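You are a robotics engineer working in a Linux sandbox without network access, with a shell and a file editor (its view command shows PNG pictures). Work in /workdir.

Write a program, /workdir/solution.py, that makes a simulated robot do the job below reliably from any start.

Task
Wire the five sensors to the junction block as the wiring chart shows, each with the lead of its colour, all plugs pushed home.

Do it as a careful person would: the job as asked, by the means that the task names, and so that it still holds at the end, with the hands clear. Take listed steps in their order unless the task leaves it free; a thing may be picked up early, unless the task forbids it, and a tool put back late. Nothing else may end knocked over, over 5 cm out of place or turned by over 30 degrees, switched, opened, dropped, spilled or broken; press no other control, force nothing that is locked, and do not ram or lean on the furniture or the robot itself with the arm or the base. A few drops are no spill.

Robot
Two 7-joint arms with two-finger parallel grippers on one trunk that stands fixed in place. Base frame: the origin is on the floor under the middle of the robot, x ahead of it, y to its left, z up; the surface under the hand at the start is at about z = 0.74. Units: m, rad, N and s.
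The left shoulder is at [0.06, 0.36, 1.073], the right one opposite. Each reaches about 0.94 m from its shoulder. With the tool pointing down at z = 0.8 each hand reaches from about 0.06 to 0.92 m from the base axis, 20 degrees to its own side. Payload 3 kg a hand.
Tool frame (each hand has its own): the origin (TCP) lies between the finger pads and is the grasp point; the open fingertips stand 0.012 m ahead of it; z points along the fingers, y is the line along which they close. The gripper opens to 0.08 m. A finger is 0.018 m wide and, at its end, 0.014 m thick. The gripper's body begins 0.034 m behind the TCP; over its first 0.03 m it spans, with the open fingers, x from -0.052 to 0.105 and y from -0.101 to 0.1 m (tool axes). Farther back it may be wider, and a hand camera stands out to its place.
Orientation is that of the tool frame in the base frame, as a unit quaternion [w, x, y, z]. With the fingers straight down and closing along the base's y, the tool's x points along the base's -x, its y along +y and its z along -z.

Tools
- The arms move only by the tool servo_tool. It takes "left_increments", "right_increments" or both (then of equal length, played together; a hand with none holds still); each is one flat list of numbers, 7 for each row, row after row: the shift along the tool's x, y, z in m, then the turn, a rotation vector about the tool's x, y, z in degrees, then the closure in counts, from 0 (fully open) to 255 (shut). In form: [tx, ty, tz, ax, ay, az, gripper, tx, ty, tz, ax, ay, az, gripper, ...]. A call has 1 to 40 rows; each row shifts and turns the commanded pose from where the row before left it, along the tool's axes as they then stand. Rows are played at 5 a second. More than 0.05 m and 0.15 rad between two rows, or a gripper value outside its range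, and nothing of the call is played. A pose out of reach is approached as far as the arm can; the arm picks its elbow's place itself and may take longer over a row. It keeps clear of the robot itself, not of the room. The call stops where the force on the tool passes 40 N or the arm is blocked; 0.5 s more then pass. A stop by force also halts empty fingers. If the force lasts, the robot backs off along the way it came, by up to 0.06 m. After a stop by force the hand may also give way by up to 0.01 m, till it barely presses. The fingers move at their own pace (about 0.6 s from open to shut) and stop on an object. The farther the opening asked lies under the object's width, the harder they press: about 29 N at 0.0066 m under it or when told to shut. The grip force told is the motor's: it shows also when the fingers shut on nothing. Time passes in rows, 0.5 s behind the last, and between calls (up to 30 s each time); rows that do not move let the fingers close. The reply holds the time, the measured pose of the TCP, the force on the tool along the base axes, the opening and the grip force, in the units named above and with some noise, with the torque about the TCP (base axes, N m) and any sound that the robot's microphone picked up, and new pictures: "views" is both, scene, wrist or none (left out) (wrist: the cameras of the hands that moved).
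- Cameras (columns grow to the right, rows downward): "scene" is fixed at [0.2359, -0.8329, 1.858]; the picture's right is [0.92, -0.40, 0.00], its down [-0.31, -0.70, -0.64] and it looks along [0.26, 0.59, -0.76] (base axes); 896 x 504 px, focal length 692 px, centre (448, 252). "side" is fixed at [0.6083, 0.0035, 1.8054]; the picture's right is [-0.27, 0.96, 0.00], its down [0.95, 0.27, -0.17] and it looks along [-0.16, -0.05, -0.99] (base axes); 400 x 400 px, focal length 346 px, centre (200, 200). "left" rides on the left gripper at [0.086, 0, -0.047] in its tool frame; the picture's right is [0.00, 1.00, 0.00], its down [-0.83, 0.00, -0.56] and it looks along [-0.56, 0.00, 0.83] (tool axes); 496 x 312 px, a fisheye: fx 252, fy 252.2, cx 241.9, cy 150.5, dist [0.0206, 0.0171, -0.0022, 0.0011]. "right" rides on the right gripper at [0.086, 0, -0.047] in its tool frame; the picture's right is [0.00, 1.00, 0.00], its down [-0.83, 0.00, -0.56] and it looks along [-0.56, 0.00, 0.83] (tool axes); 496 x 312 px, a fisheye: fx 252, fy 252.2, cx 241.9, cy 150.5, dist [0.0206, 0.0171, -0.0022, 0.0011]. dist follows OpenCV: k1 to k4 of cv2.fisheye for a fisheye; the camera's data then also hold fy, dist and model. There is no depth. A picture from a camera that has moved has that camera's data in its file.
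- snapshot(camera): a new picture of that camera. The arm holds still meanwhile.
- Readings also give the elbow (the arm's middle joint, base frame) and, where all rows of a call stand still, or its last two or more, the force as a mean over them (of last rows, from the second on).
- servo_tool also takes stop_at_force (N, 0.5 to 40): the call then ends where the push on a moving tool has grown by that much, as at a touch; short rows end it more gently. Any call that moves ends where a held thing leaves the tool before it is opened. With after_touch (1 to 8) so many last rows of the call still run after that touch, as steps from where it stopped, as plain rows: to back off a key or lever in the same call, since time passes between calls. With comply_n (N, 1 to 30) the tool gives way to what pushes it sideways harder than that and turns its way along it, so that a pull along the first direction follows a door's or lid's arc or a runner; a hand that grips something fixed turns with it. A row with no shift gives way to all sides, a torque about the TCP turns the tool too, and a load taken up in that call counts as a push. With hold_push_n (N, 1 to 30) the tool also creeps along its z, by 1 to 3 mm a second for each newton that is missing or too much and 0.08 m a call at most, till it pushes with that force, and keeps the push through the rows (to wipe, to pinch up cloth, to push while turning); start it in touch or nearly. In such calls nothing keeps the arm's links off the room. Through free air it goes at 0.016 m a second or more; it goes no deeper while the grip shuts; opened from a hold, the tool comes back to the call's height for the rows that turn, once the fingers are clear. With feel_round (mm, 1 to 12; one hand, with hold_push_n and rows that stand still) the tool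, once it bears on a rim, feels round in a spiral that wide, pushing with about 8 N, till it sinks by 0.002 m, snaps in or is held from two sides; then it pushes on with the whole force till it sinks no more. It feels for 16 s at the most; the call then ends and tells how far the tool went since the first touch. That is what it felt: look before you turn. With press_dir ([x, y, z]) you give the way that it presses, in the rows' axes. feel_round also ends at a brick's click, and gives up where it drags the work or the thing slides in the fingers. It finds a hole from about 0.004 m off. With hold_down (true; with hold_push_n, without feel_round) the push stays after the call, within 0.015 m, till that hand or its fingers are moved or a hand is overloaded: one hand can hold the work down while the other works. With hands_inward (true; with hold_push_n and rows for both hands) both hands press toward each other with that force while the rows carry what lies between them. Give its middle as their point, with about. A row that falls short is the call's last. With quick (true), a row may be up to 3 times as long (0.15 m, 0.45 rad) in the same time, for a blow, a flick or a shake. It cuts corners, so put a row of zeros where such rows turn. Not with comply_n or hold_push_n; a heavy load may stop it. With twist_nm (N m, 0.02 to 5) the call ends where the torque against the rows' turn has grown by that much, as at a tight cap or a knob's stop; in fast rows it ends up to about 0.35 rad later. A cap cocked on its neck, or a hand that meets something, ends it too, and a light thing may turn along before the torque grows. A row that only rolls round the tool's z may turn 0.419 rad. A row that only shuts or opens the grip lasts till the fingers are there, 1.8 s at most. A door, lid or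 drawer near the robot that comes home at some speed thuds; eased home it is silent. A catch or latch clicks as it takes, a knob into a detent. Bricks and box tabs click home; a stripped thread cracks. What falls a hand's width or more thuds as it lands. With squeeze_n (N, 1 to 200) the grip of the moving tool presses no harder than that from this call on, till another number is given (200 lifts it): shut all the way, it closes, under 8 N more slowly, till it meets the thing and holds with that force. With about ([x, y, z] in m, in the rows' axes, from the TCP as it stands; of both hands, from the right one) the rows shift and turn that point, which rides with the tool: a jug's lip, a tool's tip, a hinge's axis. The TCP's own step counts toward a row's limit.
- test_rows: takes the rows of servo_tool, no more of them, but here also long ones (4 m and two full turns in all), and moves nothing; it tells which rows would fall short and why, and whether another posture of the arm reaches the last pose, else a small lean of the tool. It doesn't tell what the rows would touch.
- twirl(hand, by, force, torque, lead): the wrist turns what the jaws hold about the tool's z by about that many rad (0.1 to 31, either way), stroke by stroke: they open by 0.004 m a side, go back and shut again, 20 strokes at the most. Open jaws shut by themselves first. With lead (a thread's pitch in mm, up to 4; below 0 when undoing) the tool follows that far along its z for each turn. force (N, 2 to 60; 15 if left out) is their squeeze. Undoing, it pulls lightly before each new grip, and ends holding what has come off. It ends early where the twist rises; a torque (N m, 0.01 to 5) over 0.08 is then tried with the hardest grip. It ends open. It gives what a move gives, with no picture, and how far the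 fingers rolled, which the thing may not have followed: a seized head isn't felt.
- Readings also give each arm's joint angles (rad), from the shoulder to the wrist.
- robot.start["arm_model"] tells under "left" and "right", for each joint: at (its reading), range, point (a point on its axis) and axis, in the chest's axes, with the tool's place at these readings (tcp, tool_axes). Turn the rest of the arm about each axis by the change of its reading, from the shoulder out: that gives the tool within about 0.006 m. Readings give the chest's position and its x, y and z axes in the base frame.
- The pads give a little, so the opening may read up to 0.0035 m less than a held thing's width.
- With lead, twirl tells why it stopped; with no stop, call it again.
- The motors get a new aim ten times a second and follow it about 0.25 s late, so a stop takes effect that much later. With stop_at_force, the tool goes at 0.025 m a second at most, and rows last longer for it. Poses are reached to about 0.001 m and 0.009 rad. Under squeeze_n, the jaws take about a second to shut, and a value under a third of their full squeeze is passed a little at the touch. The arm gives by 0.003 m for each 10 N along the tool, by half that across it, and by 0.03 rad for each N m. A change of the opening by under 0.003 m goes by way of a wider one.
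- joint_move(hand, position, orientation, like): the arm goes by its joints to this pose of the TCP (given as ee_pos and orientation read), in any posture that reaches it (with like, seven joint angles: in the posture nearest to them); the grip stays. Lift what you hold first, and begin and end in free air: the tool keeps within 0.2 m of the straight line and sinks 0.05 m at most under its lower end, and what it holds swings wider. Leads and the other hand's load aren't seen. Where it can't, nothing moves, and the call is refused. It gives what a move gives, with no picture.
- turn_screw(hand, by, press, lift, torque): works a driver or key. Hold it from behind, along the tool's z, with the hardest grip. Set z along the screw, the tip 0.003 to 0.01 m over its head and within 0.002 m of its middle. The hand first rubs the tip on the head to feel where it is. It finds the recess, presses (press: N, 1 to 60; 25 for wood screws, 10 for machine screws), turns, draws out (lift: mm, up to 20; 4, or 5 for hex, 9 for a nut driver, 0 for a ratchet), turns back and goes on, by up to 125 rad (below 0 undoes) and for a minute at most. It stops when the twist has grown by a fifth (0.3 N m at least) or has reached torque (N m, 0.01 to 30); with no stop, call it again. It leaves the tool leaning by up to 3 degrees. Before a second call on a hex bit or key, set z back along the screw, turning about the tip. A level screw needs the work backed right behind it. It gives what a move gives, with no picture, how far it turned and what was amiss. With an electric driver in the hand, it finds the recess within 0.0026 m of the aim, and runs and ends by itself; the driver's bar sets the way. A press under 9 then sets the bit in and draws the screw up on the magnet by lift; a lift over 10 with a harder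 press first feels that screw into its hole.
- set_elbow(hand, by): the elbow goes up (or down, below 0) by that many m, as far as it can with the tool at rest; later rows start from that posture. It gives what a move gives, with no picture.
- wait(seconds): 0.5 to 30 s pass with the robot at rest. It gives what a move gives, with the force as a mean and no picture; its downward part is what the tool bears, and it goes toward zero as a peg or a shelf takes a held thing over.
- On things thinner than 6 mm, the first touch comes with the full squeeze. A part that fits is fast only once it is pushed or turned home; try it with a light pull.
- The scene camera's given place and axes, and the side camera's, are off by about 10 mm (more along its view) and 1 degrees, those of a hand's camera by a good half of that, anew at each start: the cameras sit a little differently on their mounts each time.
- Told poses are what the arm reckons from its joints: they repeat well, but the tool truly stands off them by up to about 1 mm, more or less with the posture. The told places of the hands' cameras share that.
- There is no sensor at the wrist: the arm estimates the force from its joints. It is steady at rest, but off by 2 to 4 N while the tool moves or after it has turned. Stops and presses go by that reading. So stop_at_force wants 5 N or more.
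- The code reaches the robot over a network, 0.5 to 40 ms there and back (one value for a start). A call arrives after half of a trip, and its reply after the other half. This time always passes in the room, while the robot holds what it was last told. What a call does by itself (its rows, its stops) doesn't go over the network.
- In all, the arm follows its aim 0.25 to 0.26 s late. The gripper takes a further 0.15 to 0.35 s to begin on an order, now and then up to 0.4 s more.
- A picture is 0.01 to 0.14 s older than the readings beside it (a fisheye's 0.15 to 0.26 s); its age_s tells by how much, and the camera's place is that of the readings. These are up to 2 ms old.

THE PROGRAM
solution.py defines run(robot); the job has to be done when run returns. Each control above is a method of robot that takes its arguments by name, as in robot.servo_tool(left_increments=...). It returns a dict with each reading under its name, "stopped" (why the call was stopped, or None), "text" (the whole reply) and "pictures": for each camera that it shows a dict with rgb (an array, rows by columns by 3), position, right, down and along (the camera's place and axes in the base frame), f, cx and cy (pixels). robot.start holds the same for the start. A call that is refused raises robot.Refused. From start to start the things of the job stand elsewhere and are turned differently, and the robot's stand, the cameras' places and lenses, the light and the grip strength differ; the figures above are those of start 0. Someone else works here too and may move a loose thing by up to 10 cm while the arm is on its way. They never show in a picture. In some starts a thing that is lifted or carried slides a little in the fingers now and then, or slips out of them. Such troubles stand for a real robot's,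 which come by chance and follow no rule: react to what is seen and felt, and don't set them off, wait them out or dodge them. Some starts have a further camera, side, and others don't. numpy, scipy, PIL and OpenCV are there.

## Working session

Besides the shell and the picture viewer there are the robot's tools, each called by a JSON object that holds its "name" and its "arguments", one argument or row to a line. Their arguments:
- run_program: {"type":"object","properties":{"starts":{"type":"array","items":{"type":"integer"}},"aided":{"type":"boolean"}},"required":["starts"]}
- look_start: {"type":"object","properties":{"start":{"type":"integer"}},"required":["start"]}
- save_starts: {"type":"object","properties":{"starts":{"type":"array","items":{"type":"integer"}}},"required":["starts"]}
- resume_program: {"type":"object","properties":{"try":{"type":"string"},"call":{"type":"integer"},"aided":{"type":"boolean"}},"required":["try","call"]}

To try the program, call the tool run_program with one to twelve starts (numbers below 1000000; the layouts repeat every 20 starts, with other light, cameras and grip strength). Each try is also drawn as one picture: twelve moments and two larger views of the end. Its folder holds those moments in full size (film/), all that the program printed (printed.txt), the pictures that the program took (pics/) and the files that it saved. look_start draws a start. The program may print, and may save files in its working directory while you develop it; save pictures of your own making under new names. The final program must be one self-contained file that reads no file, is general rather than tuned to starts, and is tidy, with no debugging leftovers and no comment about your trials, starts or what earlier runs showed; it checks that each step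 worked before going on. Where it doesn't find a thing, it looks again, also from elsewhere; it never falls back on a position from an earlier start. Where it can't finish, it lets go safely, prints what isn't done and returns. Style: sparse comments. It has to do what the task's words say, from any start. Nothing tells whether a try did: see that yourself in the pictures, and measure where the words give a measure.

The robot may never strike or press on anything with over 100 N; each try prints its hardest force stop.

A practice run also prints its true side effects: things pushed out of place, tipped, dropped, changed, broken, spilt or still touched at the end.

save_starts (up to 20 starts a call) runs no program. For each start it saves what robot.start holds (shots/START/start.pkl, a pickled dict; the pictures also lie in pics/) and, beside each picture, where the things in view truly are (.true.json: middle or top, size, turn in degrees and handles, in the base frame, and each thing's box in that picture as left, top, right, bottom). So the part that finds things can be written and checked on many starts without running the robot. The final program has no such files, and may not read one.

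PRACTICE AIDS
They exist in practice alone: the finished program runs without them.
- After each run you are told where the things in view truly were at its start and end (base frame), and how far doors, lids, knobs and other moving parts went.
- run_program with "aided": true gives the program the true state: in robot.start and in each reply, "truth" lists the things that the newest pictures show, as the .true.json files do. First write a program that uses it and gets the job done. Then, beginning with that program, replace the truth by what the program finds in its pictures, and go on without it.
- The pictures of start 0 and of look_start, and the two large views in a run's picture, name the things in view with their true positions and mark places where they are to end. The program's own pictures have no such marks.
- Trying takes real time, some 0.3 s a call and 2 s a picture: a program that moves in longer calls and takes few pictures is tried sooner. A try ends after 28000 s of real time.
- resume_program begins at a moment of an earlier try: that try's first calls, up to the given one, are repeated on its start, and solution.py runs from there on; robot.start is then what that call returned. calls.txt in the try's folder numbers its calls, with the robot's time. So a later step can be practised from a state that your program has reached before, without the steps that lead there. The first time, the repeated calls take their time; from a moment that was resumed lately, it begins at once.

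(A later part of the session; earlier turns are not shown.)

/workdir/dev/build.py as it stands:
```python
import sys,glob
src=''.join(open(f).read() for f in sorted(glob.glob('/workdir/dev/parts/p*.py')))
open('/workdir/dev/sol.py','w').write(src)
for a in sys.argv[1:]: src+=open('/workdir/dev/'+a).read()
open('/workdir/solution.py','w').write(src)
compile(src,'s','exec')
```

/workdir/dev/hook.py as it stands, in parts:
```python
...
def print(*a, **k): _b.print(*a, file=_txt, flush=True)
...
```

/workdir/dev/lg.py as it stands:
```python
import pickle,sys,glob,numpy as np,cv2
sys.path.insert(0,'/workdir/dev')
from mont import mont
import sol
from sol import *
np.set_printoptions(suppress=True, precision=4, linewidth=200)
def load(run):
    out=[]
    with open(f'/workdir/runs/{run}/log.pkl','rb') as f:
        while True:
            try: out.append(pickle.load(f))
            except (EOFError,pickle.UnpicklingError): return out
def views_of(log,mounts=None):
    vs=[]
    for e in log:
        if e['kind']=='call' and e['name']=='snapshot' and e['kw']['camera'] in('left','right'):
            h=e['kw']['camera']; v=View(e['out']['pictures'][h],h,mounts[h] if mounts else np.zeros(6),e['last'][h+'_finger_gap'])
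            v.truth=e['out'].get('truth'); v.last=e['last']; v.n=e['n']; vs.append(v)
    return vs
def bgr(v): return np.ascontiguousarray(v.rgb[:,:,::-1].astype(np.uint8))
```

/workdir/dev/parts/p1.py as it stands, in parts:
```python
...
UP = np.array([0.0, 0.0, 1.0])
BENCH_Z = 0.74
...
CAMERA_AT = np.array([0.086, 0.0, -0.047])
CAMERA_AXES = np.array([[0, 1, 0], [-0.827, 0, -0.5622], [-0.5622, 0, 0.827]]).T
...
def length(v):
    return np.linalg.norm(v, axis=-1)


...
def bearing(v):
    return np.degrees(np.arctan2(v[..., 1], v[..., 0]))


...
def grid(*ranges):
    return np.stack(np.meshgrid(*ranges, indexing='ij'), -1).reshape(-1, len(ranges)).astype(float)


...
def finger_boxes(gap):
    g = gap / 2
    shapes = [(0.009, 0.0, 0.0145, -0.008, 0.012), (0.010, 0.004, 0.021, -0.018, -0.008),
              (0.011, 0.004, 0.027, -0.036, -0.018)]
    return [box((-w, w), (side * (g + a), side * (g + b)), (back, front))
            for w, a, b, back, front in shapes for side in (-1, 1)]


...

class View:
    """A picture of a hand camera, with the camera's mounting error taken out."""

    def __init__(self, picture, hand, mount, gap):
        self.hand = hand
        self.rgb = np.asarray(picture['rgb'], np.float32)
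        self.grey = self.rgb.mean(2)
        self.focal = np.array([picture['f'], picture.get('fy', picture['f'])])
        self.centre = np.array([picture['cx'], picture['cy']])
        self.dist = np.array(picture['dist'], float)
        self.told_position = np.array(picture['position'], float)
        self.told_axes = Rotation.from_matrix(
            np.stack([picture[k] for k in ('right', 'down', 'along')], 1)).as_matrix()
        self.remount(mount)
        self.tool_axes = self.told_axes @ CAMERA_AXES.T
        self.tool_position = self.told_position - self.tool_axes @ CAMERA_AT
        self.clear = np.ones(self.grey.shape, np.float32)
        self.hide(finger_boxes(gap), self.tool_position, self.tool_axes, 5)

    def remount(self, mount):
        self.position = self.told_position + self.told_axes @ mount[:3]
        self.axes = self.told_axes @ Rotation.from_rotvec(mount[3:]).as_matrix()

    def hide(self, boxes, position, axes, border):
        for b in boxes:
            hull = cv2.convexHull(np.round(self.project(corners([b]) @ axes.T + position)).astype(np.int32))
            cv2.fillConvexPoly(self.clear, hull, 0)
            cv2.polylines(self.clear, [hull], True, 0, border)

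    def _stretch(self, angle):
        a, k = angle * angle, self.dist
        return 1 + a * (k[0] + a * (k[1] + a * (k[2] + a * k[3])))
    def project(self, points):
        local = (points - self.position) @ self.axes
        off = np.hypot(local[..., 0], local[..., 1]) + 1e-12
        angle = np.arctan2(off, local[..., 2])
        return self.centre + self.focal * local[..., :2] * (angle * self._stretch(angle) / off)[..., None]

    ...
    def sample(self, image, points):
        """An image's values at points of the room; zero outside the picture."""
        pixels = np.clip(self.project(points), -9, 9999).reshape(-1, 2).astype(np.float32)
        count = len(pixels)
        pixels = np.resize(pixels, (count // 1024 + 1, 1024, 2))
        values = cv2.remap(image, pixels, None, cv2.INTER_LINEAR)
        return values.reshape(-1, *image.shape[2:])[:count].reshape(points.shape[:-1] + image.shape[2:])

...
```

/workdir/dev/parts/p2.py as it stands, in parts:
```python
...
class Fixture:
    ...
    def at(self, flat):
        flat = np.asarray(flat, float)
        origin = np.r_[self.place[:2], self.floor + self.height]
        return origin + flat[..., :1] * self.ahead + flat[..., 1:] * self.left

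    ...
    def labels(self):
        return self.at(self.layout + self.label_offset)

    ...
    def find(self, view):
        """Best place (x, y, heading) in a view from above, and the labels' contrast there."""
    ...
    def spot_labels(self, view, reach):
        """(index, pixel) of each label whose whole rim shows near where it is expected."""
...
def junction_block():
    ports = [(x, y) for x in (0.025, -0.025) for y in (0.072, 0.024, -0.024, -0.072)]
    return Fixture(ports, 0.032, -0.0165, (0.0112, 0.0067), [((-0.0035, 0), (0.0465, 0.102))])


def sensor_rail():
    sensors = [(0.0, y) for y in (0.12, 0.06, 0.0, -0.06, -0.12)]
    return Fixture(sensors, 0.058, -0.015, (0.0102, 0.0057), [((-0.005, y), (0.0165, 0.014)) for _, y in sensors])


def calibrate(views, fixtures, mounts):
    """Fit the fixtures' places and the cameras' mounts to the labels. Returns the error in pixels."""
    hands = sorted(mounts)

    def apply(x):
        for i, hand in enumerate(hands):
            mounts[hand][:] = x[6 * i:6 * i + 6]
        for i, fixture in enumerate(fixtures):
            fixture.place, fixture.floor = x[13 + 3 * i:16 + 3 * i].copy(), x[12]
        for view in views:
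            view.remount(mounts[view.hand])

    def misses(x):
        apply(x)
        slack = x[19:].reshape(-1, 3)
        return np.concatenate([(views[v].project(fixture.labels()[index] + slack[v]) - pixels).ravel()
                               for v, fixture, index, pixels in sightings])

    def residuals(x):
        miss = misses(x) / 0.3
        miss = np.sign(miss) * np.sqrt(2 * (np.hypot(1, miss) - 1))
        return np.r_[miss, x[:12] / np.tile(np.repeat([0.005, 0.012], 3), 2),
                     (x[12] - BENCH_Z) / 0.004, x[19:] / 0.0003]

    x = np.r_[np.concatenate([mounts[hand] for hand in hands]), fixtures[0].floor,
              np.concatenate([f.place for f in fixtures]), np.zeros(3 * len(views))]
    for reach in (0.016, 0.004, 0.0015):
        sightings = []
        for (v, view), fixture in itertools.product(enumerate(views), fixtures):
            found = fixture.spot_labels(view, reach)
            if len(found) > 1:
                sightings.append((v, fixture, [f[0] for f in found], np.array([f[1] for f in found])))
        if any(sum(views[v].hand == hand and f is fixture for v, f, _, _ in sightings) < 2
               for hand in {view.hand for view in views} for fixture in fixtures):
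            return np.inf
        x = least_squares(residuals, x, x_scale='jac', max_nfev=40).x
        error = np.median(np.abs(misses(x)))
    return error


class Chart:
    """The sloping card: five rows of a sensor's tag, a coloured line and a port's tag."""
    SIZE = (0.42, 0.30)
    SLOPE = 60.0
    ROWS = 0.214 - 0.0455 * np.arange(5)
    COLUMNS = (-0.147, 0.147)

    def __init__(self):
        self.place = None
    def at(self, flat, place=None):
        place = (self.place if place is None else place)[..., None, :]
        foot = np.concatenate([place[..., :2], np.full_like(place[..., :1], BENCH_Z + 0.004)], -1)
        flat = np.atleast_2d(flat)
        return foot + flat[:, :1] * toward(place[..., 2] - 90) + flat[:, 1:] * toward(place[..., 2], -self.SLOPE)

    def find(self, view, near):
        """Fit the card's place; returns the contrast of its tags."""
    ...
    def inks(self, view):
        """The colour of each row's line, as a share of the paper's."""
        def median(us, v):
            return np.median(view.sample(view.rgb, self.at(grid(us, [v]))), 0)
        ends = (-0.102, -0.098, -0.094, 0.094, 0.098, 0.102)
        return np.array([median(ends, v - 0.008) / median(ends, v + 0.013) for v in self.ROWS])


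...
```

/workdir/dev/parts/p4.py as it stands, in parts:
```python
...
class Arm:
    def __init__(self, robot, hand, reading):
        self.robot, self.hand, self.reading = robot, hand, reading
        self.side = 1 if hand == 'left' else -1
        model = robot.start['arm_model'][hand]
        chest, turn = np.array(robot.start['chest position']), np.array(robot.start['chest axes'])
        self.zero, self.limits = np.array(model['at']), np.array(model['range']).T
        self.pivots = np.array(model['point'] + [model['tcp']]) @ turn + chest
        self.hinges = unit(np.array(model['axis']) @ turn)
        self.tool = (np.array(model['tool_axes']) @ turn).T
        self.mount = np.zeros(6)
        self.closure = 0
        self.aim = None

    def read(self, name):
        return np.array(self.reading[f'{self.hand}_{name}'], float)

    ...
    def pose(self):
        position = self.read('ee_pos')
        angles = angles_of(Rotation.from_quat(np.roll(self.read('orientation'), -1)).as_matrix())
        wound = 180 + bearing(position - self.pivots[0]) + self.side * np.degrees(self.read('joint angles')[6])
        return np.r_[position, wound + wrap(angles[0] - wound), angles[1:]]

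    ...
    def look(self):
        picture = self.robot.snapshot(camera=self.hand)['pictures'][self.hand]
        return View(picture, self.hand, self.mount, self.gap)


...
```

```bash
cd /workdir/dev && python3 - <<'EOF'
s=open('parts/p1.py').read()
a=s.index("class View:"); b=s.index("    def hide(")
s=s[:a]+'''class View:
    """A picture of a hand camera. A mount holds the camera's shift and turn, then the arm's offset."""

    def __init__(self, picture, hand, told_position, gap, mount):
        self.hand = hand
        self.rgb = np.asarray(picture['rgb'], np.float32)
        self.grey = self.rgb.mean(2)
        self.focal = np.array([picture['f'], picture.get('fy', picture['f'])])
        self.centre = np.array([picture['cx'], picture['cy']])
        self.dist = np.array(picture['dist'], float)
        self.told_axes = Rotation.from_matrix(
            np.stack([picture[k] for k in ('right', 'down', 'along')], 1)).as_matrix()
        tool_axes = self.told_axes @ CAMERA_AXES.T
        self.told_position = told_position + tool_axes @ CAMERA_AT
        self.remount(mount)
        self.clear = np.ones(self.grey.shape, np.float32)
        self.hide(finger_boxes(gap), told_position + mount[6:], tool_axes, 5)
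        self.layers = {}

    def remount(self, mount):
        self.position = self.told_position + self.told_axes @ mount[:3] + mount[6:]
        self.axes = self.told_axes @ Rotation.from_rotvec(mount[3:6]).as_matrix()

'''+s[b:]
open('parts/p1.py','w').write(s)
s=open('parts/p2.py').read()
a=s.index("def calibrate"); b=s.index("class Chart")
s=s[:a]+'''def calibrate(views, fixtures, mounts):
    """Fit the fixtures' places and the hands' mounts to the labels. Returns the error in pixels."""
    hands = sorted(mounts)
    doubt = np.tile(np.repeat([0.005, 0.012, 0.0007], 3), 2)

    def misses(x):
        for hand, mount in zip(hands, x[:18].reshape(2, 9)):
            mounts[hand][:] = mount
        for fixture, place in zip(fixtures, x[19:25].reshape(2, 3)):
            fixture.place, fixture.floor = place.copy(), x[18]
        for view in views:
            view.remount(mounts[view.hand])
        slack = x[25:].reshape(-1, 3)
        return np.concatenate([(views[v].project(fixture.labels()[index] + slack[v]) - pixels).ravel()
                               for v, fixture, index, pixels in sightings])

    def residuals(x):
        miss = misses(x) / 0.3
        miss = np.sign(miss) * np.sqrt(2 * (np.hypot(1, miss) - 1))
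        return np.r_[miss, x[:18] / doubt, (x[18] - BENCH_Z) / 0.002, x[25:] / 0.0003]

    x = np.r_[np.concatenate([mounts[hand] for hand in hands]), fixtures[0].floor,
              np.concatenate([f.place for f in fixtures]), np.zeros(3 * len(views))]
    for reach in (0.016, 0.004, 0.002):
        sightings = []
        for (v, view), fixture in itertools.product(enumerate(views), fixtures):
            found = fixture.spot_labels(view, reach)
            if len(found) > 1:
                sightings.append((v, fixture, [f[0] for f in found], np.array([f[1] for f in found])))
        if any(sum(views[v].hand == hand and f is fixture for v, f, _, _ in sightings) < 2
               for hand in hands for fixture in fixtures):
            return np.inf
        x = least_squares(residuals, x, x_scale='jac', max_nfev=40).x
        error = np.median(np.abs(misses(x)))
    return error


'''+s[b:]
open('parts/p2.py','w').write(s)
s=open('parts/p4.py').read()
s=s.replace("self.mount = np.zeros(6)","self.mount = np.zeros(9)").replace("position = self.read('ee_pos')\n","position = self.read('ee_pos') + self.mount[6:]\n").replace("View(picture, self.hand, self.mount, self.gap)","View(picture, self.hand, self.read('ee_pos'), self.gap, self.mount)")
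open('parts/p4.py','w').write(s)
s=open('lg.py').read()
s=s.replace("mounts[h] if mounts else np.zeros(6),e['last'][h+'_finger_gap'])","np.array(e['last'][h+'_ee_pos']),e['last'][h+'_finger_gap'],mounts[h] if mounts else np.zeros(9))")
open('lg.py','w').write(s)
EOF
python3 build.py; cat > /tmp/a.py <<'EOF'
import sys; sys.path.insert(0,'/workdir/dev')
from lg import *
def hs(p):
    c=np.array([(p[0]-p[1])*0.707,(p[0]+p[1]-2*p[2])*0.408])/p.mean(); return '(%4.0f %.2f %.2f)'%(bearing(c),length(c),p.mean())
for r in sys.argv[1:]:
    vs=views_of(load(r)); block,rail,chart=junction_block(),sensor_rail(),Chart()
    block.place,a=block.find(vs[0]); rail.place,b=rail.find(vs[1])
    mounts={'left':np.zeros(9),'right':np.zeros(9)}
    e=calibrate(vs,[block,rail],mounts); chart.find(vs[1], np.r_[rail.at([0.1, 0])[:2], rail.place[2]])
    pickle.dump((mounts,block,rail,chart),open(f'/workdir/runs/{r}/cal.pkl','wb'))
    pts=block.at(grid(np.arange(-0.12,0.2,0.02),np.r_[-0.4:-0.16:0.02,0.16:0.4:0.02]))-0.032*UP
    W=[]
    for v in vs:
        ok=v.sample(v.clear,pts)>0.99; W.append(np.median(v.sample(v.rgb,pts[ok]),0))
    print(r,e,block.floor,np.array(W).mean(1).round(),W[0],W[-1])
    paper=np.median(vs[1].sample(vs[1].rgb,chart.at(grid((-0.098,0.098),chart.ROWS+0.013))),0)
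    print('  chart',*[hs(i*paper/W[1]) for i in chart.inks(vs[1])],'paper',hs(paper/W[1]))
    for i in (0,7,8,15,16):
        v=vs[i]; o=[]
        for c in ('yellow','orange','green','purple','black'):
            P=np.array([t['centre'] for t in v.truth if t['name']==c+' plug'])
            if len(P) and v.sample(v.clear,P[:1])>0.9: o.append(hs(np.median(v.sample(v.rgb,P[0]+grid(*[(-0.003,0,0.003)]*2,[0])),0)/W[i]))
            else: o.append(' '*16)
        bl=v.sample(v.rgb,block.at([[0,0.048],[0,-0.048],[0,0]]))
        print('  v%2d  '%i,*o,'block',hs(np.median(bl,0)/W[i]+1e-6), 'sensor',hs(np.median(v.sample(v.rgb,rail.at(rail.layout+[0.006,0.0105])),0)/W[i]+1e-6))
EOF
python3 /tmp/a.py 007_start7 007_start5 007_start11 007_start19
```

```text
007_start7 0.08484808098651797 0.7398541325470472 [127. 135. 130. 121. 136. 143. 121. 134. 126. 111. 129. 126. 136. 133. 130. 139. 119. 123.] [145.252  128.6167 107.2148] [141.1836 125.5098 103.5312]
  chart (  81 0.91 0.83) (  46 0.93 0.67) ( 170 0.57 0.54) ( -72 0.58 0.63) ( -89 0.13 0.26) paper ( -99 0.07 1.26)
  v 0   (  81 0.75 0.76) (  46 0.74 0.74) ( 170 0.40 0.69) ( -71 0.46 0.61) ( -91 0.11 0.33) block (-101 0.16 0.65) sensor (-103 0.38 0.39)
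  v 7   (  81 0.80 0.86)                                   ( -73 0.49 0.71)                  block (   0 0.00 0.00) sensor (   0 0.00 0.00)
  v 8   (  80 0.85 0.68)                                   ( -74 0.52 0.69)                  block (   0 0.00 0.00) sensor (   0 0.00 0.00)
  v15                    (  44 0.77 0.70) ( 168 0.53 0.55)                  ( -95 0.11 0.36) block (   0 0.00 0.00) sensor (   0 0.00 0.00)
  v16                    (  45 0.85 0.75) ( 166 0.47 0.52)                  ( -91 0.11 0.26) block (   0 0.00 0.00) sensor (   0 0.00 0.00)
007_start5 0.08621954695982481 0.7409543828365441 [163. 148. 140. 149. 138. 148. 176. 171. 146. 139. 158. 148. 176. 145. 154. 150. 147. 137.] [179.3843 164.9736 145.3291] [145.9688 142.2285 123.1445]
  chart (  81 0.88 0.77) (  46 0.93 0.62) ( 169 0.57 0.49) ( -71 0.56 0.60) ( -90 0.14 0.27) paper ( -96 0.06 1.17)
  v 0   (  82 0.53 0.85) (  46 0.83 0.68) ( 170 0.48 0.47) ( -75 0.40 0.69) (-110 0.11 0.29) block (-108 0.15 0.47) sensor ( -96 0.28 0.32)
  v 7   (  81 0.77 0.84)                                   ( -71 0.50 0.60)                  block (   0 0.00 0.00) sensor (   0 0.00 0.00)
  v 8   (  80 0.78 0.72)                                   ( -72 0.44 0.56)                  block (   0 0.00 0.00) sensor (   0 0.00 0.00)
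  v15                    (  44 0.82 0.72) ( 170 0.51 0.59)                  (-106 0.13 0.38) block (   0 0.00 0.00) sensor (   0 0.00 0.00)
  v16                    (  45 0.88 0.77) ( 171 0.52 0.50)                  (-103 0.13 0.38) block (   0 0.00 0.00) sensor (   0 0.00 0.00)
007_start11 0.08690990963467016 0.7404477539715918 [132. 139. 145. 133. 121. 143. 135. 125. 124. 127. 136. 127. 156. 148. 131. 139. 126. 127.] [143.8579 134.2803 118.3413] [133.1904 130.625  118.3496]
  chart (  81 0.90 0.75) (  46 0.93 0.61) ( 168 0.60 0.48) ( -71 0.57 0.57) ( -98 0.13 0.25) paper ( -98 0.05 1.14)
  v 0   (  81 0.53 0.75) (  45 0.79 0.66) ( 172 0.45 0.51) ( -73 0.43 0.62) ( -98 0.12 0.33) block (-108 0.16 0.49) sensor (-104 0.36 0.35)
  v 7   (  81 0.78 0.82)                                   ( -73 0.51 0.70)                  block (   0 0.00 0.00) sensor (   0 0.00 0.00)
  v 8   (  78 0.75 0.70)                                   ( -73 0.51 0.69)                  block (   0 0.00 0.00) sensor (   0 0.00 0.00)
  v15                    (  44 0.83 0.64) ( 169 0.51 0.57)                  (-107 0.12 0.37) block (   0 0.00 0.00) sensor (   0 0.00 0.00)
  v16                    (  44 0.77 0.68) ( 171 0.49 0.53)                                   block (   0 0.00 0.00) sensor (   0 0.00 0.00)
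007_start19 0.10595210419565149 0.7396061253820164 [121. 136. 120. 124. 130. 121. 123. 121. 120. 113. 120. 118. 134. 146. 128. 130. 107. 118.] [126.75   125.375  110.8633] [122.5566 123.2285 109.3125]
  chart (  80 0.90 0.71) (  46 0.95 0.57) ( 169 0.61 0.44) ( -71 0.57 0.57) ( -98 0.14 0.23) paper ( -93 0.05 1.10)
  v 0   (  80 0.73 0.72) (  46 0.78 0.64) ( 169 0.51 0.49) ( -73 0.45 0.57) (-102 0.12 0.31) block (-106 0.17 0.44) sensor (-106 0.40 0.31)
  v 7   (  80 0.82 0.83)                                   ( -74 0.52 0.67)                  block (   0 0.00 0.00) sensor (   0 0.00 0.00)
  v 8   (  80 0.88 0.70)                                   ( -73 0.52 0.52)                  block (   0 0.00 0.00) sensor (   0 0.00 0.00)
  v15                    (  43 0.80 0.66) ( 171 0.51 0.56)                  ( -96 0.13 0.35) block (   0 0.00 0.00) sensor (   0 0.00 0.00)
  v16                    (  44 0.76 0.76) ( 171 0.56 0.57)                  (-100 0.14 0.39) block (   0 0.00 0.00) sensor (   0 0.00 0.00)
```

```bash
cd /workdir && ls . dev dev/parts runs && cat dev/parts/p1.py
```

```text
.:
dev
pics
runs
shots
solution.py
start0
v

dev:
base.py
build.py
cam.py
exp1.py
hook.py
lg.py
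mont.py
parts
sol.py

dev/parts:
p1.py
p2.py
p4.py
p5.py

runs:
002_start0
003_start0
004_start0
005_start0
006_start1
006_start5
007_start11
007_start19
007_start5
007_start7
"""Wire five sensors to a junction block as the wiring chart shows.

A plug is taken off the bench with the hand tilted over its cable, so that a quarter
turn about the jaws' line stands it upright over its socket.
"""
import itertools

import cv2
import numpy as np
from scipy.optimize import least_squares, linear_sum_assignment
from scipy.spatial import cKDTree
from scipy.spatial.transform import Rotation

UP = np.array([0.0, 0.0, 1.0])
BENCH_Z = 0.74

# The hand camera in tool axes: its place, and its right, down and along as columns.
CAMERA_AT = np.array([0.086, 0.0, -0.047])
CAMERA_AXES = np.array([[0, 1, 0], [-0.827, 0, -0.5622], [-0.5622, 0, 0.827]]).T


class Setback(Exception):
    """A step didn't work; the scene has to be looked at anew."""


# ---------------------------------------------------------------- geometry

def unit(v):
    v = np.asarray(v, float)
    return v / (np.linalg.norm(v, axis=-1, keepdims=True) + 1e-12)


def length(v):
    return np.linalg.norm(v, axis=-1)


def wrap(degrees):
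    return (degrees + 180.0) % 360.0 - 180.0


def bearing(v):
    return np.degrees(np.arctan2(v[..., 1], v[..., 0]))


def toward(heading, dip=0.0):
    h, d = np.broadcast_arrays(np.radians(heading), np.radians(dip))
    return np.stack([np.cos(h) * np.cos(d), np.sin(h) * np.cos(d), -np.sin(d)], -1)


def grid(*ranges):
    return np.stack(np.meshgrid(*ranges, indexing='ij'), -1).reshape(-1, len(ranges)).astype(float)


def spin(axis, angle):
    """Rotation matrices about one axis for any array of angles (rad)."""
    k = np.cross(np.eye(3), axis)
    angle = np.asarray(angle)[..., None, None]
    return np.eye(3) + np.sin(angle) * k + (1 - np.cos(angle)) * (k @ k)


def axes_of(pose):
    """Tool axes of poses [x, y, z, heading, pitch, roll].

    The heading is where the camera side faces; a positive pitch raises that side.
    """
    h, p, r = np.moveaxis(np.radians(np.asarray(pose, float)[..., -3:]), -1, 0)
    return spin(UP, h) @ spin([1, 0, 0], r) @ spin([0, -1, 0], p) @ np.diag([1.0, -1.0, -1.0])


def angles_of(axes):
    turn = Rotation.from_matrix(axes @ np.diag([1.0, -1.0, -1.0]))
    return turn.as_euler('ZXY', degrees=True)[..., [0, 2, 1]] * [1, -1, 1]


def pose_with(tool_point, place, angles):
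    """Poses with these angles that bring a point of the tool to a place."""
    angles = np.asarray(angles, float)
    position = place - (axes_of(angles) @ np.asarray(tool_point)[..., None])[..., 0]
    return np.concatenate([position, np.broadcast_to(angles, position.shape)], -1)


def shifted(pose, by):
    return pose + np.r_[by, 0, 0, 0]


def climb(score, start, steps, rounds=5):
    """Pattern search for the maximum of a score that takes many points at once."""
    steps = np.array(steps, float)
    moves = grid(*[(0, -1, 1)] * len(steps))
    moves = moves[np.abs(moves).sum(1) <= 2]
    at = np.array(start, float)
    for _ in range(rounds):
        for _ in range(12):
            values = score(at + moves * steps)
            best = np.argmax(values)
            at = at + moves[best] * steps
            if best == 0:
                break
        steps /= 2
    return at, values[best]


def box(x, y, z):
    return np.array([sorted(x), sorted(y), sorted(z)], float).T


def corners(boxes):
    return np.concatenate([grid(*b.T) for b in boxes])


def finger_boxes(gap):
    g = gap / 2
    shapes = [(0.009, 0.0, 0.0145, -0.008, 0.012), (0.010, 0.004, 0.021, -0.018, -0.008),
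              (0.011, 0.004, 0.027, -0.036, -0.018)]
    return [box((-w, w), (side * (g + a), side * (g + b)), (back, front))
            for w, a, b, back, front in shapes for side in (-1, 1)]


PALM = box((-0.020, 0.020), (-0.102, 0.102), (-0.110, -0.034))
HAND = [PALM,
        box((-0.030, 0.030), (-0.070, 0.070), (-0.110, -0.060)),
        box((-0.052, -0.020), (-0.019, 0.019), (-0.084, -0.044)),
        box((0.020, 0.080), (-0.006, 0.006), (-0.092, -0.066)),
        box((0.080, 0.096), (-0.013, 0.013), (-0.080, -0.050)),
        box((0.074, 0.107), (-0.013, 0.013), (-0.074, -0.061)),
        box((-0.045, 0.045), (-0.075, 0.075), (-0.160, -0.105)),
        box((-0.045, 0.045), (-0.045, 0.045), (-0.290, -0.160))]


def box_distance(points, boxes):
    """Signed distance of points from the nearest of some boxes."""
    nearest = np.full(points.shape[:-1], np.inf)
    x, y, z = (np.ascontiguousarray(points[..., i]) for i in range(3))
    for low, high in boxes:
        a, b, c = (np.maximum(lo - v, v - hi) for v, lo, hi in zip((x, y, z), low, high))
        outside = np.sqrt(np.maximum(a, 0) ** 2 + np.maximum(b, 0) ** 2 + np.maximum(c, 0) ** 2)
        nearest = np.minimum(nearest, outside + np.minimum(np.maximum(np.maximum(a, b), c), 0))
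    return nearest


# ---------------------------------------------------------------- pictures

class View:
    """A picture of a hand camera. A mount holds the camera's shift and turn, then the arm's offset."""

    def __init__(self, picture, hand, told_position, gap, mount):
        self.hand = hand
        self.rgb = np.asarray(picture['rgb'], np.float32)
        self.grey = self.rgb.mean(2)
        self.focal = np.array([picture['f'], picture.get('fy', picture['f'])])
        self.centre = np.array([picture['cx'], picture['cy']])
        self.dist = np.array(picture['dist'], float)
        self.told_axes = Rotation.from_matrix(
            np.stack([picture[k] for k in ('right', 'down', 'along')], 1)).as_matrix()
        tool_axes = self.told_axes @ CAMERA_AXES.T
        self.told_position = told_position + tool_axes @ CAMERA_AT
        self.remount(mount)
        self.clear = np.ones(self.grey.shape, np.float32)
        self.hide(finger_boxes(gap), told_position + mount[6:], tool_axes, 5)
        self.layers = {}

    def remount(self, mount):
        self.position = self.told_position + self.told_axes @ mount[:3] + mount[6:]
        self.axes = self.told_axes @ Rotation.from_rotvec(mount[3:6]).as_matrix()

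    def hide(self, boxes, position, axes, border):
        for b in boxes:
            hull = cv2.convexHull(np.round(self.project(corners([b]) @ axes.T + position)).astype(np.int32))
            cv2.fillConvexPoly(self.clear, hull, 0)
            cv2.polylines(self.clear, [hull], True, 0, border)

    def _stretch(self, angle):
        a, k = angle * angle, self.dist
        return 1 + a * (k[0] + a * (k[1] + a * (k[2] + a * k[3])))

    def project(self, points):
        local = (points - self.position) @ self.axes
        off = np.hypot(local[..., 0], local[..., 1]) + 1e-12
        angle = np.arctan2(off, local[..., 2])
        return self.centre + self.focal * local[..., :2] * (angle * self._stretch(angle) / off)[..., None]

    def rays(self, pixels):
        flat = (np.asarray(pixels, float) - self.centre) / self.focal
        angle = radius = length(flat)
        for _ in range(6):
            angle = radius / self._stretch(angle)
        local = np.concatenate([unit(flat) * np.sin(angle)[..., None], np.cos(angle)[..., None]], -1)
        return local @ self.axes.T

    def sample(self, image, points):
        """An image's values at points of the room; zero outside the picture."""
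        pixels = np.clip(self.project(points), -9, 9999).reshape(-1, 2).astype(np.float32)
        count = len(pixels)
        pixels = np.resize(pixels, (count // 1024 + 1, 1024, 2))
        values = cv2.remap(image, pixels, None, cv2.INTER_LINEAR)
        return values.reshape(-1, *image.shape[2:])[:count].reshape(points.shape[:-1] + image.shape[2:])

    def patch(self, image, middle, across, down, half, step):
        """A flat rectangle of the room as an upright picture."""
        u, v = (np.arange(-round(h / step), round(h / step) + 1) * step for h in half)
        return self.sample(image, middle + u[None, :, None] * across + v[:, None, None] * down)
```

```bash
cd /workdir && cat dev/parts/p2.py
```

```text
# ---------------------------------------------------------------- block, rail and chart

class Fixture:
    """A row or grid of upright sockets, each with a white label in front of it."""

    def __init__(self, sockets, height, label_offset, label_half, faces):
        self.layout = np.array(sockets, float)
        self.height = height
        self.label_offset = np.array([label_offset, 0.0])
        self.label_half = np.array(label_half)
        self.faces = faces
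        self.place = None
        self.floor = BENCH_Z

    @property
    def ahead(self):
        return toward(self.place[2])

    @property
    def left(self):
        return toward(self.place[2] + 90)

    def at(self, flat):
        flat = np.asarray(flat, float)
        origin = np.r_[self.place[:2], self.floor + self.height]
        return origin + flat[..., :1] * self.ahead + flat[..., 1:] * self.left

    def sockets(self):
        return self.at(self.layout)

    def labels(self):
        return self.at(self.layout + self.label_offset)

    def stencil(self, flat):
        """1 on the labels, -1 on the dark faces round them."""
        shade = np.zeros(flat.shape[:-1], np.float32)
        for middle, half in self.faces:
            shade[(np.abs(flat - middle) < half).all(-1)] = -1
        for middle in self.layout:
            shade[length(flat - middle) < 0.008] = 0
            shade[(np.abs(flat - middle - self.label_offset) < self.label_half[::-1]).all(-1)] = 1
        return shade

    def find(self, view):
        """Best place (x, y, heading) in a view from above, and the labels' contrast there."""
        step, reach, size = 0.002, 0.44, 70
        middle = np.r_[view.position[:2], self.floor + self.height]
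        picture = view.patch(view.grey * view.clear, middle, [0, 1, 0], [1, 0, 0], (reach, reach), step)
        shade = np.log(np.maximum(picture, 0.3 * np.median(view.grey)))
        spots = cv2.morphologyEx(shade, cv2.MORPH_TOPHAT, np.ones((13, 13)))
        cells = grid(*[np.arange(-size, size + 1) * step] * 2).reshape(2 * size + 1, -1, 2)
        best = (None, -1.0)
        for heading in np.arange(-88, 90, 2.0):
            stencil = self.stencil(cells @ spin(UP, np.radians(heading))[:2, :2])
            weights = (stencil > 0) / np.sum(stencil > 0) - (stencil < 0) / np.sum(stencil < 0)
            match = cv2.matchTemplate(spots, weights.astype(np.float32), cv2.TM_CCORR)
            _, value, _, (column, row) = cv2.minMaxLoc(match)
            if value > best[1]:
                best = (np.r_[middle[:2] + (np.array([row, column]) + size) * step - reach, heading], value)
        return best

    def spot_labels(self, view, reach):
        """(index, pixel) of each label whose whole rim shows near where it is expected."""
        step, rim = 0.00025, 5
        w, h = np.round(self.label_half / step).astype(int)
        u, v = np.meshgrid(np.arange(-w - rim, w + rim + 1), np.arange(-h - rim, h + rim + 1))
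        sides = []
        for inward, along in ((w - u, abs(v) < h), (w + u, abs(v) < h), (h - v, abs(u) < w), (h + v, abs(u) < w)):
            edge = np.sign(inward) * (abs(inward) <= rim) * along
            sides.append((edge / np.sum(edge > 0)).astype(np.float32))
        half = np.array([w + rim, h + rim]) * step + reach
        found = []
        for index, middle in enumerate(self.labels()):
            frame = (-self.left, -self.ahead)
            shade = np.log(view.patch(view.grey, middle, *frame, half, step) + 0.3 * np.median(view.grey))
            edges = np.array([cv2.matchTemplate(shade, side, cv2.TM_CCORR) for side in sides])
            match = edges.mean(0) + np.sort(edges, 0)[1]
            row, column = np.unravel_index(np.argmax(match), match.shape)
            seen = middle + (column * step - reach) * frame[0] + (row * step - reach) * frame[1]
            inside = 0 < min(row, column) and max(row, column) < len(match) - 1
            whole = view.patch(view.clear, seen, *frame, self.label_half + 0.002, 0.002).min() > 0.9
            if inside and whole and edges[:, row, column].min() > 0.08 and match[row, column] > 0.35:
                found.append((index, view.project(seen)))
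        return found


def junction_block():
    ports = [(x, y) for x in (0.025, -0.025) for y in (0.072, 0.024, -0.024, -0.072)]
    return Fixture(ports, 0.032, -0.0165, (0.0112, 0.0067), [((-0.0035, 0), (0.0465, 0.102))])


def sensor_rail():
    sensors = [(0.0, y) for y in (0.12, 0.06, 0.0, -0.06, -0.12)]
    return Fixture(sensors, 0.058, -0.015, (0.0102, 0.0057), [((-0.005, y), (0.0165, 0.014)) for _, y in sensors])


def calibrate(views, fixtures, mounts):
    """Fit the fixtures' places and the hands' mounts to the labels. Returns the error in pixels."""
    hands = sorted(mounts)
    doubt = np.tile(np.repeat([0.005, 0.012, 0.0007], 3), 2)

    def misses(x):
        for hand, mount in zip(hands, x[:18].reshape(2, 9)):
            mounts[hand][:] = mount
        for fixture, place in zip(fixtures, x[19:25].reshape(2, 3)):
            fixture.place, fixture.floor = place.copy(), x[18]
        for view in views:
            view.remount(mounts[view.hand])
        slack = x[25:].reshape(-1, 3)
        return np.concatenate([(views[v].project(fixture.labels()[index] + slack[v]) - pixels).ravel()
                               for v, fixture, index, pixels in sightings])

    def residuals(x):
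        miss = misses(x) / 0.3
        miss = np.sign(miss) * np.sqrt(2 * (np.hypot(1, miss) - 1))
        return np.r_[miss, x[:18] / doubt, (x[18] - BENCH_Z) / 0.002, x[25:] / 0.0003]

    x = np.r_[np.concatenate([mounts[hand] for hand in hands]), fixtures[0].floor,
              np.concatenate([f.place for f in fixtures]), np.zeros(3 * len(views))]
    for reach in (0.016, 0.004, 0.002):
        sightings = []
        for (v, view), fixture in itertools.product(enumerate(views), fixtures):
            found = fixture.spot_labels(view, reach)
            if len(found) > 1:
                sightings.append((v, fixture, [f[0] for f in found], np.array([f[1] for f in found])))
        if any(sum(views[v].hand == hand and f is fixture for v, f, _, _ in sightings) < 2
               for hand in hands for fixture in fixtures):
            return np.inf
        x = least_squares(residuals, x, x_scale='jac', max_nfev=40).x
        error = np.median(np.abs(misses(x)))
    return error


class Chart:
    """The sloping card: five rows of a sensor's tag, a coloured line and a port's tag."""
    SIZE = (0.42, 0.30)
    SLOPE = 60.0
    ROWS = 0.214 - 0.0455 * np.arange(5)
    COLUMNS = (-0.147, 0.147)

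    def __init__(self):
        self.place = None

    def at(self, flat, place=None):
        place = (self.place if place is None else place)[..., None, :]
        foot = np.concatenate([place[..., :2], np.full_like(place[..., :1], BENCH_Z + 0.004)], -1)
        flat = np.atleast_2d(flat)
        return foot + flat[:, :1] * toward(place[..., 2] - 90) + flat[:, 1:] * toward(place[..., 2], -self.SLOPE)

    def find(self, view, near):
        """Fit the card's place; returns the contrast of its tags."""
        def contrast(margin, blur):
            shade = np.log(cv2.GaussianBlur(view.grey, (0, 0), blur) + 20)
            image = np.dstack([shade * view.clear, view.clear])
            tags = grid(self.COLUMNS, self.ROWS)
            outer = np.sign(tags[:, :1]) * [1, 0]
            edges = [(tags + 0.038 * outer, outer * margin), (tags - 0.038 * outer + [0, 0.011], -outer * margin)]
            edges += [(tags + [u, 0.02 * v], np.tile([0, v * 0.002], (10, 1)))
                      for u in (-0.032, 0.032) for v in (-1, 1)] * (margin < 0.005)
            rim, out = (np.concatenate(part) for part in zip(*edges))

            def score(places):
                a, b = (view.sample(image, self.at(flat, places)) for flat in (rim + out, rim - out))
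                return (np.minimum(a[..., 0] - b[..., 0], 0.6) * (a[..., 1] * b[..., 1] > 0.99)).mean(-1)
            return score

        places = near + grid(np.arange(-0.12, 0.2, 0.01), np.arange(-0.3, 0.3, 0.006), np.arange(-36, 37, 3))
        rough, fine = contrast(0.007, 1.5), contrast(0.002, 0.6)
        values = np.concatenate([rough(part) for part in np.array_split(places, 20)])
        fits = [climb(fine, places[i], (0.004, 0.004, 1.5), 4) for i in np.argsort(-values)[:40]]
        self.place, value = max(fits, key=lambda fit: fit[1])
        return value

    def tags(self, view, column):
        across, down = toward(self.place[2] - 90), -toward(self.place[2], -self.SLOPE)
        return [-view.patch(view.grey, middle, across, down, (0.034, 0.0185), 0.0005)
                for middle in self.at(grid([self.COLUMNS[column]], self.ROWS))]

    def readable(self, view):
        spots = grid(self.COLUMNS, self.ROWS)[:, None] + grid((-0.028, 0, 0.028), (-0.016, 0.016))
        return view.sample(view.clear, self.at(spots.reshape(-1, 2))).min() > 0.9

    def inks(self, view):
        """The colour of each row's line, as a share of the paper's."""
        def median(us, v):
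            return np.median(view.sample(view.rgb, self.at(grid(us, [v]))), 0)
        ends = (-0.102, -0.098, -0.094, 0.094, 0.098, 0.102)
        return np.array([median(ends, v - 0.008) / median(ends, v + 0.013) for v in self.ROWS])


def lettering(patch):
    """Dark print on a light patch, brought to one size and contrast."""
    low, high = np.percentile(patch, (4, 85))
    ink = np.clip((high - patch) / (high - low + 1e-6), 0, 1).astype(np.float32)
    m = cv2.moments(np.maximum(ink - 0.3, 0) + 1e-6)
    x, y = m['m10'] / m['m00'], m['m01'] / m['m00']
    sx, sy = np.sqrt(m['mu20'] / m['m00']) / 16, np.sqrt(m['mu02'] / m['m00']) / 10
    warp = np.array([[sx, 0, x - 36 * sx], [0, sy, y - 23 * sy]])
    return cv2.GaussianBlur(cv2.warpAffine(ink, warp, (72, 46), flags=cv2.WARP_INVERSE_MAP | cv2.INTER_LINEAR),
                            (0, 0), 1.2)


def match_tags(tags, fixture, views):
    """For each tag of the chart, the socket whose label reads the same; and the poorest likeness."""
    labels = []
    for middle in fixture.labels():
        frame = (middle, -fixture.left, -fixture.ahead, fixture.label_half - 0.0009, 0.00015)
        whole = [v for v in views if v.patch(v.clear, *frame).min() > 0.9]
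        whole.sort(key=lambda v: length(v.position - middle) ** 2 / (v.position - middle)[2])
        labels.append([lettering(v.patch(v.grey, *frame)) for v in whole[:3]])
    likeness = np.zeros((len(tags), len(labels)))
    for (i, tag), (j, prints) in itertools.product(enumerate(tags), enumerate(labels)):
        digit = lettering(tag)[3:-3, 38:-3]
        likeness[i, j] = max((cv2.matchTemplate(p[:, 33:], digit, cv2.TM_CCOEFF_NORMED).max() for p in prints),
                             default=0)
    rows, sockets = linear_sum_assignment(-likeness)
    return sockets, likeness[rows, sockets].min()
```

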